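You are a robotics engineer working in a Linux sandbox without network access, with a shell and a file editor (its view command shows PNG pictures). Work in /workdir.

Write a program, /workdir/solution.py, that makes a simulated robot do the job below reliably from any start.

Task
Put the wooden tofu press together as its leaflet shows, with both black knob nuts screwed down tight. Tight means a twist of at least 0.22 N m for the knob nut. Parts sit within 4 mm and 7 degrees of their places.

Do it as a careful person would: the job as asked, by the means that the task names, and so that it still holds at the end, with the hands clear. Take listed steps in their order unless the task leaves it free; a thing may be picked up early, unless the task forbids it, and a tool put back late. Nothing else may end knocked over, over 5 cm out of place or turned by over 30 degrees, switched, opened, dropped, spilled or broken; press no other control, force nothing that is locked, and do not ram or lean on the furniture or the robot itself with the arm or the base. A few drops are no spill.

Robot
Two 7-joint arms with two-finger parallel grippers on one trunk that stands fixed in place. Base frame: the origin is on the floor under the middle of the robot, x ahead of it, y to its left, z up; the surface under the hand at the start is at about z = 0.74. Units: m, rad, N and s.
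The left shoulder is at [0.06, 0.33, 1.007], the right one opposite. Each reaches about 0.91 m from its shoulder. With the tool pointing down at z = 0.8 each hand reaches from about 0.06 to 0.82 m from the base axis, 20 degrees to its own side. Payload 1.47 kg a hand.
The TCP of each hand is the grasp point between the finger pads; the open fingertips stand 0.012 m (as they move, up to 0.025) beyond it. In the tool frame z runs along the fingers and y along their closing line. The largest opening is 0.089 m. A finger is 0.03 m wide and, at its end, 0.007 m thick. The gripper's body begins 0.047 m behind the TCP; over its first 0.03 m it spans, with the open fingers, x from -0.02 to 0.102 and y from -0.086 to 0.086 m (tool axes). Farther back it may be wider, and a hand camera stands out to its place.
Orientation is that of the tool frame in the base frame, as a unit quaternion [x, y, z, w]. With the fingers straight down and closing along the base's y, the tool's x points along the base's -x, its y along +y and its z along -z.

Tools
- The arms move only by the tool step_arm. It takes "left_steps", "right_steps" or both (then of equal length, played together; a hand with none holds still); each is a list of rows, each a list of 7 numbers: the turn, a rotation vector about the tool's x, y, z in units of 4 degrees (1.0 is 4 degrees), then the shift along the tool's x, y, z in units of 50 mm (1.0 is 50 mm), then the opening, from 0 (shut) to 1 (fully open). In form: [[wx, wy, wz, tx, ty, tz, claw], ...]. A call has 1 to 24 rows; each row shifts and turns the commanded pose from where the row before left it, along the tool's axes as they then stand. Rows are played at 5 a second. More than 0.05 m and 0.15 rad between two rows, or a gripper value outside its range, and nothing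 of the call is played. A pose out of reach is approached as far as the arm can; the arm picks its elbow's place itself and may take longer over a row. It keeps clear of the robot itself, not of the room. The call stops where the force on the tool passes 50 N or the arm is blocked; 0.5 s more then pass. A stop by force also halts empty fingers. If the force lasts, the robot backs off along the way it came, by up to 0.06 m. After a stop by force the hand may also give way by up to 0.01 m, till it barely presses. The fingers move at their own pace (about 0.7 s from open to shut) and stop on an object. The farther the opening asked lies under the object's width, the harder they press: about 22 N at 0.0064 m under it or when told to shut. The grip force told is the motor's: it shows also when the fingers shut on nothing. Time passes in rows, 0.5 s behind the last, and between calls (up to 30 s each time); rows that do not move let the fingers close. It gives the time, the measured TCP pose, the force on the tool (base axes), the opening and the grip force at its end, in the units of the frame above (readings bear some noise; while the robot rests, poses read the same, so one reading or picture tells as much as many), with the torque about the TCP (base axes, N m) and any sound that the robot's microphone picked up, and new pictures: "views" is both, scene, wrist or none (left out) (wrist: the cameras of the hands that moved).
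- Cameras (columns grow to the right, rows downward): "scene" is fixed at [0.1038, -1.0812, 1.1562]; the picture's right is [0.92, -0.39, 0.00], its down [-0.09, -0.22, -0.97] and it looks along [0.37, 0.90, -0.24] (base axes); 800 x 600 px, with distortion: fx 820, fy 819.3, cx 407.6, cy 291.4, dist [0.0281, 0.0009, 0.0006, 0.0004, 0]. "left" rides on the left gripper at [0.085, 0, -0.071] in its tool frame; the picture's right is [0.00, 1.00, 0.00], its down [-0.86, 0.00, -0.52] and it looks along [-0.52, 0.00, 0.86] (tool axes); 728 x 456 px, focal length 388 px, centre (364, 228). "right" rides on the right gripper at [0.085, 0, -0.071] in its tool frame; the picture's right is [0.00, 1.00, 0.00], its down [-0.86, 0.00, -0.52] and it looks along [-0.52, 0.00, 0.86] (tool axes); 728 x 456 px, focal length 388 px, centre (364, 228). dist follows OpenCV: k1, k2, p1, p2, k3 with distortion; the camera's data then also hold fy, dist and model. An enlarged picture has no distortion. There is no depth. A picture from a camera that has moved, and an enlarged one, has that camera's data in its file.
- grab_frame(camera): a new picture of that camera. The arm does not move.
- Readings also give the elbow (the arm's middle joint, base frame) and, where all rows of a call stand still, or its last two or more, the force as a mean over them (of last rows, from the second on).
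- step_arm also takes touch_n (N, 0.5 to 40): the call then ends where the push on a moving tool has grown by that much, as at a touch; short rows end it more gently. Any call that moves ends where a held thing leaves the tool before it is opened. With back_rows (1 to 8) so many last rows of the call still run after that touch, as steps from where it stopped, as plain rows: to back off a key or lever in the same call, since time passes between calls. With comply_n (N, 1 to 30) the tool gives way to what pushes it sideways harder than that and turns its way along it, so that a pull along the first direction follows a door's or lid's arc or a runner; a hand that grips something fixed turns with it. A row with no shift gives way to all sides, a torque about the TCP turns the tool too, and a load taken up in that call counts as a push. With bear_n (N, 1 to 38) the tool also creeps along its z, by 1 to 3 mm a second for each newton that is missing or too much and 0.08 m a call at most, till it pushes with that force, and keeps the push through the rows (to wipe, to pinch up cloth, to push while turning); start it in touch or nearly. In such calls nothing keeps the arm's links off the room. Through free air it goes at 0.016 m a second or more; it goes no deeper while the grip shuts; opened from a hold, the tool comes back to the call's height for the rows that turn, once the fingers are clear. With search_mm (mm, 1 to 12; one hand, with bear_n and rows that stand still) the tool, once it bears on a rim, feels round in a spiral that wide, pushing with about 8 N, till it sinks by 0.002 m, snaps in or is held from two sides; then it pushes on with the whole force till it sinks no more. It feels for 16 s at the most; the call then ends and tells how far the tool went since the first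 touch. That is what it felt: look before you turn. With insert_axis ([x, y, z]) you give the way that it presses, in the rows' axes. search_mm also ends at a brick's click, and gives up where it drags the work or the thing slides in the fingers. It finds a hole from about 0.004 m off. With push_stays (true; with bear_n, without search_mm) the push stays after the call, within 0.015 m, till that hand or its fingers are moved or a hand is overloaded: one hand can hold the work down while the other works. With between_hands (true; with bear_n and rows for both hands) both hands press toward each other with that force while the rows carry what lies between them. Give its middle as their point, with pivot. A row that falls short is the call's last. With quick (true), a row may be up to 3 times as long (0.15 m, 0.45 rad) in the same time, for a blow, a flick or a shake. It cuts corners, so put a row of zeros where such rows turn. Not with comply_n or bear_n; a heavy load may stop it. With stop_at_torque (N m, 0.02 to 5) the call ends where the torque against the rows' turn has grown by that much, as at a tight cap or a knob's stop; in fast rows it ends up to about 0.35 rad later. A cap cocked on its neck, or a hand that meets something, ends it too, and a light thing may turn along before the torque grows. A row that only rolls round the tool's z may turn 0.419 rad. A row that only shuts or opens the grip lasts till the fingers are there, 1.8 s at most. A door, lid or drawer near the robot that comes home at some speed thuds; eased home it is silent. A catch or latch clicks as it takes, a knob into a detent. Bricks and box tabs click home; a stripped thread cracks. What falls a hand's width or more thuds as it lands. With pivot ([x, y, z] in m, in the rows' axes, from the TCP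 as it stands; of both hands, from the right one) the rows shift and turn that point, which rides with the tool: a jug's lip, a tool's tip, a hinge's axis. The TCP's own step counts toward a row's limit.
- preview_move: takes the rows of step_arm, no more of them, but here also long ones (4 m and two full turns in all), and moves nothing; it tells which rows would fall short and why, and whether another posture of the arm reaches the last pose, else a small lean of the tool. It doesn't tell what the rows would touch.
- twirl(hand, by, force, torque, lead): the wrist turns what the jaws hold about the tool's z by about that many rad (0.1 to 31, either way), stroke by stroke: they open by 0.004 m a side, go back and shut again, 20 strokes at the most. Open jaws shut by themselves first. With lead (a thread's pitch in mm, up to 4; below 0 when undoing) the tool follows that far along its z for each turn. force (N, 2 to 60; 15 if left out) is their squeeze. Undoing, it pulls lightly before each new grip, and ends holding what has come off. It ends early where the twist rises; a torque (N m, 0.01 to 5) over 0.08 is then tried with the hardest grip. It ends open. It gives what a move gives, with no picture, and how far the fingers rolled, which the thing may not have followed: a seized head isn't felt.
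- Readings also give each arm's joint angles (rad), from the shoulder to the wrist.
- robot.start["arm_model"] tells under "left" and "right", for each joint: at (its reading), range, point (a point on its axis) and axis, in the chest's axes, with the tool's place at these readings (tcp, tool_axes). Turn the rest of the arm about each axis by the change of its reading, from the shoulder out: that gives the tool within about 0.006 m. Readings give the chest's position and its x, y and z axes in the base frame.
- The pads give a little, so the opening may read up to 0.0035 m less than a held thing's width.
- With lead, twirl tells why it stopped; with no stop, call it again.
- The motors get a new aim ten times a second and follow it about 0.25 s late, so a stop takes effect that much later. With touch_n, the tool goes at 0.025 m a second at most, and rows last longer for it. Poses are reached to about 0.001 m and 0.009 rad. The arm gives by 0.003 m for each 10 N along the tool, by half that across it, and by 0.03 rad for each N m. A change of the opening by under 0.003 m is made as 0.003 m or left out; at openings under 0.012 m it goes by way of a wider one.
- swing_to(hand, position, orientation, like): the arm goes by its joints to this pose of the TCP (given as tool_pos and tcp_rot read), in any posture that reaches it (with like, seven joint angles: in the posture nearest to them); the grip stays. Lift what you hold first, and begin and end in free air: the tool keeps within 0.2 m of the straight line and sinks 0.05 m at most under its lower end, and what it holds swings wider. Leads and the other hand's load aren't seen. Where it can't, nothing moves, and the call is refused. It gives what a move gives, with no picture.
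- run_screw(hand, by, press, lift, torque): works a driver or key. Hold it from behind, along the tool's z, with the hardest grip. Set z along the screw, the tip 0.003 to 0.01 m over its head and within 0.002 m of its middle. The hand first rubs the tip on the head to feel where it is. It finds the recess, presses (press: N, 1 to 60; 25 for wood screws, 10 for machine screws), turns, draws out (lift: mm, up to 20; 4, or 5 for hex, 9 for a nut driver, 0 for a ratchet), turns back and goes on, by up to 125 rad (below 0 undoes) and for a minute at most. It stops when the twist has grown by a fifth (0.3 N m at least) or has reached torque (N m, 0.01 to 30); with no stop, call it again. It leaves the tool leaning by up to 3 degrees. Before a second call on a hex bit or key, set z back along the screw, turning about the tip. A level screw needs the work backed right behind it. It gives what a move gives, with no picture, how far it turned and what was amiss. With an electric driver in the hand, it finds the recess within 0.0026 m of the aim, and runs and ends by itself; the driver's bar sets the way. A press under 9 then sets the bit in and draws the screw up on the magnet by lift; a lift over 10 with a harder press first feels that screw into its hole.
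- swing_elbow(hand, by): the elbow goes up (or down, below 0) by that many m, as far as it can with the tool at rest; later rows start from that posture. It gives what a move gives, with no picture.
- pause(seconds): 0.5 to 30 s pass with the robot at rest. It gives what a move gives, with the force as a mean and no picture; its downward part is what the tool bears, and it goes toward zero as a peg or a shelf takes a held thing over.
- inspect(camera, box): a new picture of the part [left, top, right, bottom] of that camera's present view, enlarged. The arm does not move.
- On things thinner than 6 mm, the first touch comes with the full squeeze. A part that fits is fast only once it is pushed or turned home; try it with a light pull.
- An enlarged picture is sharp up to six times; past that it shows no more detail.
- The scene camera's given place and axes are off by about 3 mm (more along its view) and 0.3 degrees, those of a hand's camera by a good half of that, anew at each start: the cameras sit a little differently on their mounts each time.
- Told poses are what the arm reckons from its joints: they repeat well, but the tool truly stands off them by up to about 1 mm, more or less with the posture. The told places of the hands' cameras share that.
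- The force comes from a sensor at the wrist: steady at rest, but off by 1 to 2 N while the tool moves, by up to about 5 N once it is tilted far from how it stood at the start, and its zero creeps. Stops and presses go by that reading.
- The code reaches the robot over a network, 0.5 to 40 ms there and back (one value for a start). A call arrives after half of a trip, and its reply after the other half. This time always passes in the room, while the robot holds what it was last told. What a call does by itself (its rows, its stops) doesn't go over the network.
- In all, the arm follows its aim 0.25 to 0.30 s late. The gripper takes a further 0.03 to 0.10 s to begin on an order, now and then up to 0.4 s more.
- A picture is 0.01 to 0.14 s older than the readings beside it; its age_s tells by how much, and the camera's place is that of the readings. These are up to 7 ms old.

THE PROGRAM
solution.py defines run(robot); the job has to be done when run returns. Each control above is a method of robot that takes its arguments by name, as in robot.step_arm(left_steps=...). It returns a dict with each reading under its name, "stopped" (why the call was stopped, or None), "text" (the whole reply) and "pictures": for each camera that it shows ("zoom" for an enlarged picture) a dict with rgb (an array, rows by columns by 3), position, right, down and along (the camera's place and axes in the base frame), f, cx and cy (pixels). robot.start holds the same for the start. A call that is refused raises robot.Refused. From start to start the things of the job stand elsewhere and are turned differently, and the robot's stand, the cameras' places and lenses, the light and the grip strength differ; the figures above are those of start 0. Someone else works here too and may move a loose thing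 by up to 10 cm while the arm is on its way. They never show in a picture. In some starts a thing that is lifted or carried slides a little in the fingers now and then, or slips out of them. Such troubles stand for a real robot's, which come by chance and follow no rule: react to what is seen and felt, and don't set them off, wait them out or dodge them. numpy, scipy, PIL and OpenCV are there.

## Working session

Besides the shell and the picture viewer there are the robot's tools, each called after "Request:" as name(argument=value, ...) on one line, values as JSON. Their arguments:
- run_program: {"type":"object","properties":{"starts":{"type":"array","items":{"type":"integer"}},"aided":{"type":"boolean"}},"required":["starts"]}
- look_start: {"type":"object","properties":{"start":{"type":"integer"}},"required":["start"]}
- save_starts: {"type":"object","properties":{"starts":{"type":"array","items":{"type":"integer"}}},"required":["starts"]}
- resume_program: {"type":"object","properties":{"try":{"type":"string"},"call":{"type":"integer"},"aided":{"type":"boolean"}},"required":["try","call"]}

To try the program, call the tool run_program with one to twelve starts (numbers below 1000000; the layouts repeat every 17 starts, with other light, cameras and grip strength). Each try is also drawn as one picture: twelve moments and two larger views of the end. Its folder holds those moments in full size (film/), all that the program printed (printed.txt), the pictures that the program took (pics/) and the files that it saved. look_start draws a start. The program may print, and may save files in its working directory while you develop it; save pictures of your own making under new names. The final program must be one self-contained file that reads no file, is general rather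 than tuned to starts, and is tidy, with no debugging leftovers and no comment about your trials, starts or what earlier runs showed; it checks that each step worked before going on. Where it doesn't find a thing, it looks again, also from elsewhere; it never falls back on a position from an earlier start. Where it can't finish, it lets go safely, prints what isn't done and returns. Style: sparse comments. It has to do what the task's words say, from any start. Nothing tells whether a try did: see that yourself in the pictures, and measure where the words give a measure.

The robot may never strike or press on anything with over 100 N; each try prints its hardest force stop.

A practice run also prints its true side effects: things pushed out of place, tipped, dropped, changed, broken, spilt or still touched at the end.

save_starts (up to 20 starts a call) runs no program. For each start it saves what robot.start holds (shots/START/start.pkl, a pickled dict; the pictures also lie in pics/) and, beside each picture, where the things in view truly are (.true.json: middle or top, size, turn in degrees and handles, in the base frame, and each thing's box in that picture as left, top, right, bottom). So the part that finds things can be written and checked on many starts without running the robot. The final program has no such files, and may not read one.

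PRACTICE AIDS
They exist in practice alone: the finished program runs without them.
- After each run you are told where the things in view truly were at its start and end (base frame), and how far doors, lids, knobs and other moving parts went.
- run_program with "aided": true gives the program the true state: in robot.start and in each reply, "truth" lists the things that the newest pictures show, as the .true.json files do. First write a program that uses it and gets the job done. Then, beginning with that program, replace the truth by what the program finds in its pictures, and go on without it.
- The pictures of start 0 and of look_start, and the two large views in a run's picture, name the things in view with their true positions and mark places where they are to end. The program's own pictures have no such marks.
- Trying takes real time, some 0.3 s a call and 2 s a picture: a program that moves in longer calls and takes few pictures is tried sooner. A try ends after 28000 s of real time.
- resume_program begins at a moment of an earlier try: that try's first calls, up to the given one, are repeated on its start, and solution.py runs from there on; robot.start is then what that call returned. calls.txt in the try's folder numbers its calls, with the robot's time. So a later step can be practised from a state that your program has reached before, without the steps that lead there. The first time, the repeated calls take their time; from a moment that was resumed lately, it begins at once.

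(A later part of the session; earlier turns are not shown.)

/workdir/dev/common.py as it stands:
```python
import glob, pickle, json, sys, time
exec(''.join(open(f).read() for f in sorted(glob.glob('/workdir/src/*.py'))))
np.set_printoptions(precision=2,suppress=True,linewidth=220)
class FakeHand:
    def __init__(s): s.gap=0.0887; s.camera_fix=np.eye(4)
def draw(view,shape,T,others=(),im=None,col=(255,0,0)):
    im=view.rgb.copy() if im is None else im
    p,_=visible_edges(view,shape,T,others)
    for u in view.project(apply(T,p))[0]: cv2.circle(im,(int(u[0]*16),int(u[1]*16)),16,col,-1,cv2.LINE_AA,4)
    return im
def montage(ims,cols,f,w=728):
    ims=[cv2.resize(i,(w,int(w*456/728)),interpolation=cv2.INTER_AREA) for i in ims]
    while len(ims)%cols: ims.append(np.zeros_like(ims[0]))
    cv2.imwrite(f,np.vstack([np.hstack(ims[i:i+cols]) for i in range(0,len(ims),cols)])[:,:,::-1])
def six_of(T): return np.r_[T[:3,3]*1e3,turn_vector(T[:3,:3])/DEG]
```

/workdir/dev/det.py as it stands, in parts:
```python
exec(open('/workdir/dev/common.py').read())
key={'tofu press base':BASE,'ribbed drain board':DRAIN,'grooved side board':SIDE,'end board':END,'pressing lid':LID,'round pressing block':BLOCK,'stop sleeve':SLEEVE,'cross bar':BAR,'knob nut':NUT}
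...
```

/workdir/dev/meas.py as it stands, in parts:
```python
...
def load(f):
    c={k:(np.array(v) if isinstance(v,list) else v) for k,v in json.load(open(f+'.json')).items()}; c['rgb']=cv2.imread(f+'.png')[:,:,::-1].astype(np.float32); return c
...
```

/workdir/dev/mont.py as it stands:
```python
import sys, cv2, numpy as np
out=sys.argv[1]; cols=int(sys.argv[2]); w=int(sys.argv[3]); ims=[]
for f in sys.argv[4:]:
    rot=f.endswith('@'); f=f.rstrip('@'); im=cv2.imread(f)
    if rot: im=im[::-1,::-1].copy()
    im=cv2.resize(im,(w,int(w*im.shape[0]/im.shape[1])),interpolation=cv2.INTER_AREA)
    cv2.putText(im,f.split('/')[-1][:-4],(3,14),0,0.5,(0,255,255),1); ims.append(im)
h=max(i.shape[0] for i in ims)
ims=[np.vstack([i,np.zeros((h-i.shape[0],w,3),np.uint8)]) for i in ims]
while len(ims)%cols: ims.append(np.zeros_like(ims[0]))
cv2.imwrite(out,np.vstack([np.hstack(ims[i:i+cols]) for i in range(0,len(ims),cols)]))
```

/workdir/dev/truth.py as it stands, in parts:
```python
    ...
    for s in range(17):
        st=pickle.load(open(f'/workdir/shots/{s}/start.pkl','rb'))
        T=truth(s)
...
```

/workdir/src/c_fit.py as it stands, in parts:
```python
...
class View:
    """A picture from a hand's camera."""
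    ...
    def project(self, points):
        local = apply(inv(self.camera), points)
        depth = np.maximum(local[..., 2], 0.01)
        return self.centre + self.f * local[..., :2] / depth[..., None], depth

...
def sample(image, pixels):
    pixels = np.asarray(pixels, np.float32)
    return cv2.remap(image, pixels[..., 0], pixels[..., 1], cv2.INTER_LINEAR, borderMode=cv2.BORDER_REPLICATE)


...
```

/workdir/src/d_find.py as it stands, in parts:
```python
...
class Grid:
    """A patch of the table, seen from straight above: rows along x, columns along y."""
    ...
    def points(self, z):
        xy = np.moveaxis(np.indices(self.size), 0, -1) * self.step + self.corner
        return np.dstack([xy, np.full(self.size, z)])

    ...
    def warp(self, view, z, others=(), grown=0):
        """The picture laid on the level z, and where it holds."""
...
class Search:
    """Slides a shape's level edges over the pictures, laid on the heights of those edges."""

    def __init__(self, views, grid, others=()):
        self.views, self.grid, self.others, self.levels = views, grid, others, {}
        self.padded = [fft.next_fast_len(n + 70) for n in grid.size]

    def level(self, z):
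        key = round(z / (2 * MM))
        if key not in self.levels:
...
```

```bash
cd /workdir && grep -v '^left_\|^chest\|elbow\|joint ang' runs/006_start0/printed.txt | head -90; ls runs/006_start0/pics; python3 dev/mont.py dev/m.png 2 728 runs/006_start0/pics/0[0-9][1-9]_right.png
```

```text
left move [0.3  0.45 1.1 ] err mm [0.2 0.8 0.3] deg [-0.22 -0.08  0.13] q [ 0.29  -0.82  -0.447  2.241 -0.319  1.665 -2.499] F [ 0.  -0.4 -0.4] T [0.07 0.01 0.  ] None t 2.2
right move [ 0.541 -0.197  0.85 ] err mm [ 0.3 -0.6 -0.3] deg [-0.11  0.12 -0.04] q [ 1.1    0.379 -0.881  2.075  0.386  0.857 -3.058] F [ 0.3  0.  -0.2] T [0.   0.04 0.01] None t 4.0
right move [ 0.541 -0.197  0.77 ] err mm [0.6 1.  0.5] deg [ 0.1  -0.23  0.  ] q [ 0.798  0.475 -0.534  2.114  0.396  0.648 -3.06 ] F [0.2 0.1 0.2] T [-0.02  0.03 -0.01] None t 5.4
grip 0.2 0.034 22.1 [-0.1  0.2  0. ]
right move [ 0.541 -0.197  0.95 ] err mm [-0.4 -0.9  0. ] deg [ 0.01  0.11 -0.  ] q [ 0.798  0.129 -0.553  1.958  0.077  1.075 -2.841] F [-0.2 -0.2 -1. ] T [ 0.03 -0.02  0.01] None t 8.0
right move [ 0.624 -0.069  0.93 ] err mm [0.3 0.1 1.1] deg [-0.   -0.11 -0.04] q [ 0.766  0.595 -0.464  1.382  0.271  1.225 -2.773] F [-0.4  0.4 -0.3] T [-0.06 -0.05  0.01] None t 10.1
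    {'name': 'knob nut', 'centre': [0.701, -0.196, 0.749], 'yaw': 103.0, 'tilt': 0, 'foot_top_z': [0.74, 0.758]}
    {'name': 'knob nut', 'centre': [0.625, -0.069, 0.91], 'yaw': -5.0, 'tilt': 0, 'foot_top_z': [0.901, 0.919]}
right move [ 0.624 -0.069  0.905] err mm [-0.2 -0.2  7.3] deg [ 0.01  0.11 -0.  ] q [ 0.763  0.606 -0.45   1.419  0.271  1.178 -2.775] F [ 0.  -0.2 -0.3] T [0.02 0.01 0.01] stopped in row 1 (right hand): the force on the tool changed by as much as was asked; the commanded pose now lies on the row's line, as far along as the tool got t 11.9
time_s: 11.9
right_tool_pos: [0.6238, -0.0692, 0.9123]
right_tcp_rot: [0.044, 0.999, 0.0, 0.0]
right_force: [0.0, -0.2, -0.3]
right_ft_torque: [0.02, 0.01, 0.01]
right_finger_gap: 0.034
right_finger_force: 22.0
right joints allow a turn about the tool's z of: [6.109, -0.349]
stopped in row 1 (right hand): the force on the tool changed by as much as was asked; the commanded pose now lies on the row's line, as far along as the tool got
    {'name': 'knob nut', 'centre': [0.701, -0.196, 0.749], 'yaw': 103.0, 'tilt': 0, 'foot_top_z': [0.74, 0.758]}
    {'name': 'knob nut', 'centre': [0.624, -0.069, 0.891], 'yaw': -5.0, 'tilt': 0, 'foot_top_z': [0.882, 0.9]}
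time_s: 27.4
right_tool_pos: [0.6183, -0.0774, 0.8997]
right_tcp_rot: [0.07, 0.998, 0.0, 0.003]
right_force: [0.0, 0.1, 4.5]
right_mean force: [-0.08, -0.25, 4.18]
right_ft_torque: [-0.09, 0.05, -0.02]
right_finger_gap: 0.034
right_finger_force: 22.0
right joints allow a turn about the tool's z of: [6.109, -0.349]
the right tool went since the first touch: [-0.0055, -0.0075, -0.0007]
    {'name': 'knob nut', 'centre': [0.701, -0.196, 0.749], 'yaw': 103.0, 'tilt': 0, 'foot_top_z': [0.74, 0.758]}
    {'name': 'knob nut', 'centre': [0.619, -0.077, 0.879], 'yaw': -9.0, 'tilt': 0, 'foot_top_z': [0.87, 0.888]}
time_s: 47.5
right_tool_pos: [0.6181, -0.0772, 0.8978]
right_tcp_rot: [0.998, -0.066, 0.0, 0.0]
right_force: [-0.2, 0.1, -0.2]
right_mean force: [-0.12, -0.08, -0.2]
right_ft_torque: [-0.02, -0.03, 0.0]
right_finger_gap: 0.0512
right_finger_force: 0.1
fingers rolled: 6.283
strokes: 3
    {'name': 'tofu press base', 'centre': [0.644, 0.025, 0.811], 'yaw': -104.0, 'tilt': 0, 'foot_top_z': [0.74, 0.883]}
    {'name': 'knob nut', 'centre': [0.701, -0.196, 0.749], 'yaw': 103.0, 'tilt': 0, 'foot_top_z': [0.74, 0.758]}
    {'name': 'knob nut', 'centre': [0.619, -0.077, 0.878], 'yaw': -8.0, 'tilt': 0, 'foot_top_z': [0.869, 0.887]}
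time_s: 76.2
right_tool_pos: [0.6184, -0.0775, 0.8966]
right_tcp_rot: [0.998, -0.067, 0.002, 0.001]
right_force: [0.1, -0.3, -0.3]
right_mean force: [0.07, -0.25, -0.26]
right_ft_torque: [0.05, 0.02, 0.01]
right_finger_gap: 0.0512
right_finger_force: 0.1
fingers rolled: 6.283
strokes: 4
    {'name': 'tofu press base', 'centre': [0.644, 0.025, 0.811], 'yaw': -104.0, 'tilt': 0, 'foot_top_z': [0.74, 0.883]}
    {'name': 'knob nut', 'centre': [0.701, -0.196, 0.749], 'yaw': 103.0, 'tilt': 0, 'foot_top_z': [0.74, 0.758]}
    {'name': 'knob nut', 'centre': [0.618, -0.077, 0.877], 'yaw': -7.0, 'tilt': 0, 'foot_top_z': [0.868, 0.886]}
time_s: 105.5
right_tool_pos: [0.6176, -0.0777, 0.8957]
right_tcp_rot: [0.998, -0.066, 0.003, -0.003]
right_force: [-0.1, 0.0, -0.3]
right_mean force: [-0.12, 0.02, -0.31]
right_ft_torque: [-0.01, -0.01, 0.01]
right_finger_gap: 0.0512
right_finger_force: 0.2
fingers rolled: 6.283
strokes: 4
    {'name': 'tofu press base', 'centre': [0.644, 0.025, 0.811], 'yaw': -104.0, 'tilt': 0, 'foot_top_z': [0.74, 0.883]}
    {'name': 'knob nut', 'centre': [0.701, -0.196, 0.749], 'yaw': 103.0, 'tilt': 0, 'foot_top_z': [0.74, 0.758]}
    {'name': 'knob nut', 'centre': [0.618, -0.077, 0.875], 'yaw': -7.0, 'tilt': 0, 'foot_top_z': [0.866, 0.884]}
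000_left.json
000_left.png
000_right.json
000_right.png
000_scene.json
000_scene.png
005_right.json
005_right.png
009_right.json
009_right.png
010_scene.json
010_scene.png
012_right.json
012_right.png
013_scene.json
013_scene.png
016_right.json
016_right.png
017_scene.json
017_scene.png
020_scene.json
020_scene.png
023_scene.json
023_scene.png
026_scene.json
026_scene.png
027_right.json
027_right.png
```

View /workdir/dev/m.png

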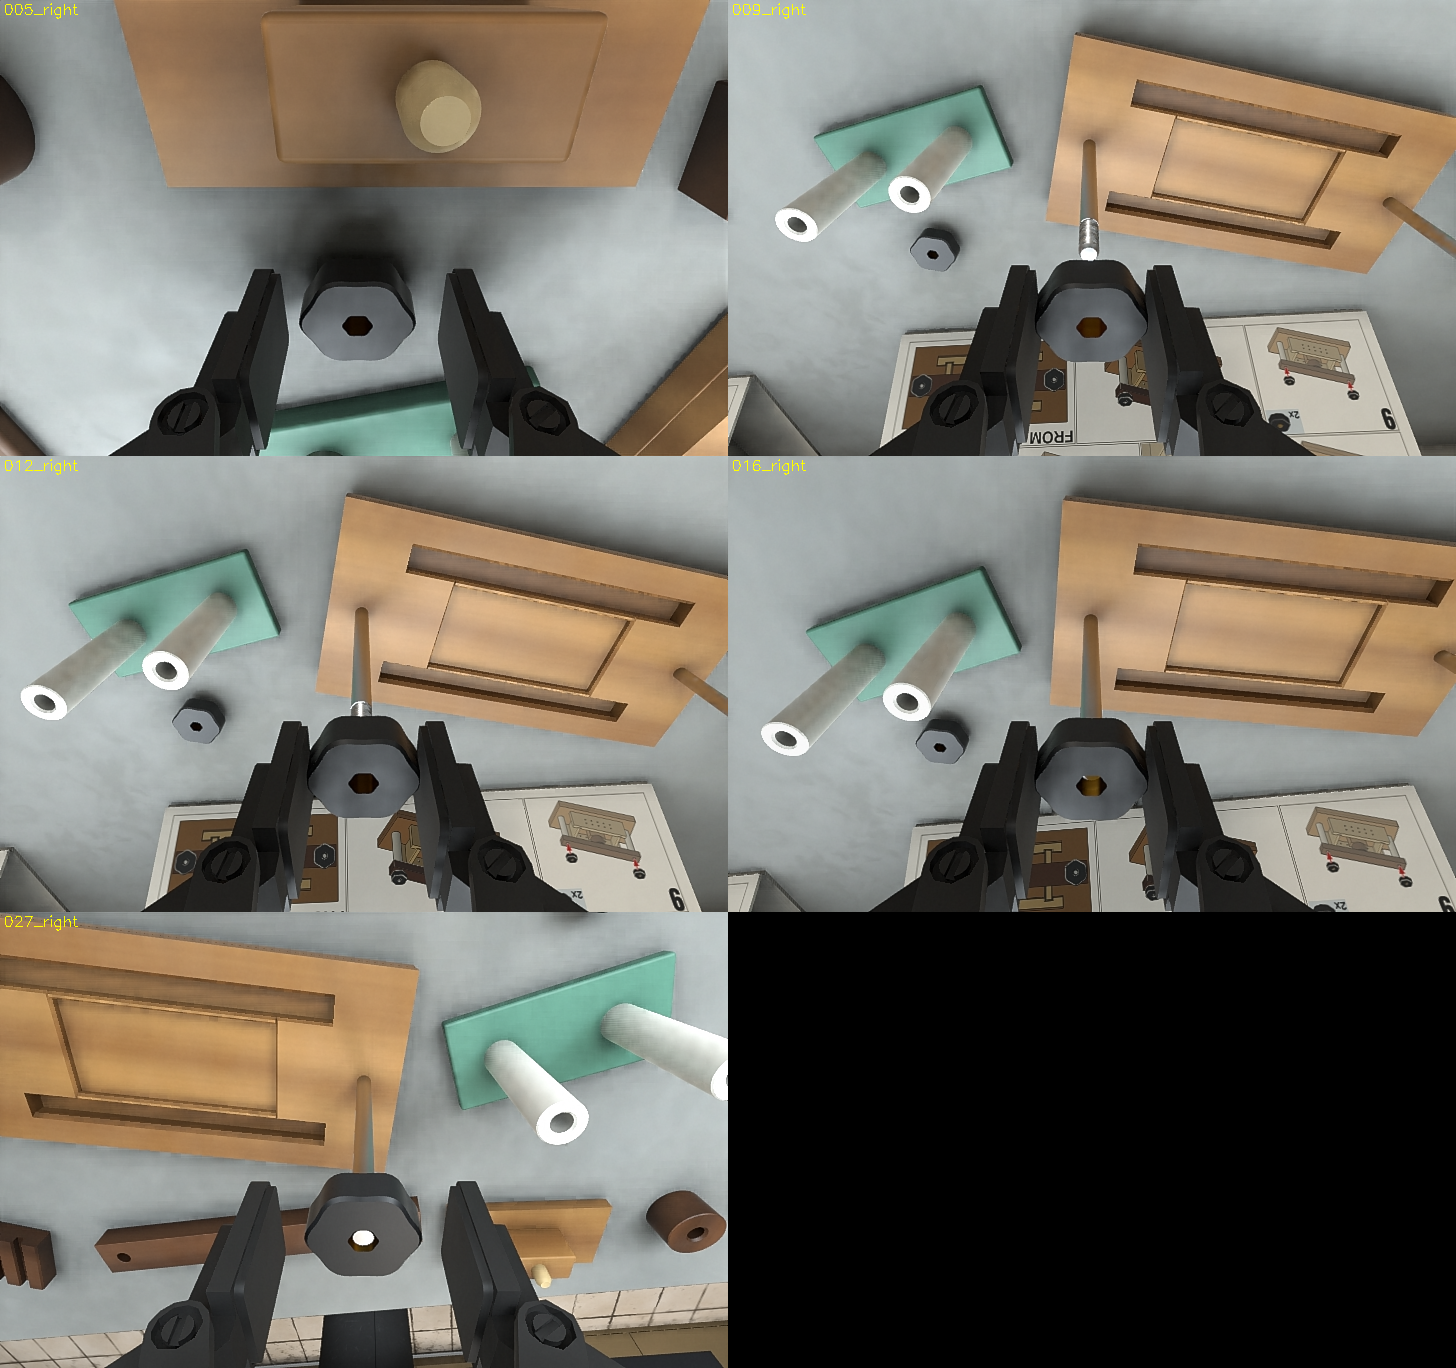

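```bash
cd /workdir && cat > dev/top.py <<'EOF'
exec(open('/workdir/dev/common.py').read())
ims=[]
G=Grid(0.2,1.05,-0.65,0.7)
for s in map(int,sys.argv[1:]):
    st=pickle.load(open(f'/workdir/shots/{s}/start.pkl','rb')); im=np.zeros(G.size+(3,),np.uint8)
    for h in('left','right'):
        v=View(st['pictures'][h],FakeHand()); px,_=v.project(G.points(TABLE)); _,ok=G.warp(v,TABLE)
        ok&=(im.sum(2)==0)|((G.points(0)[...,1]<0)==(h=='right'))
        im[ok]=sample(v.rgb,px)[ok]
    im=im[::-1,::-1].copy(); cv2.putText(im,str(s),(5,20),0,.7,(255,255,0),2); ims.append(im)
while len(ims)%3: ims.append(ims[0]*0)
cv2.imwrite('/workdir/dev/m.png',np.vstack([np.hstack(ims[i:i+3]) for i in range(0,len(ims),3)])[:,:,::-1])
EOF
python3 dev/top.py 4 5 6 7 9 10 11 13 14; python3 dev/mont.py dev/m2.png 3 640 shots/{4,6,7,9,13,14}/pics/000_scene.png
```

```text
(no output)
```

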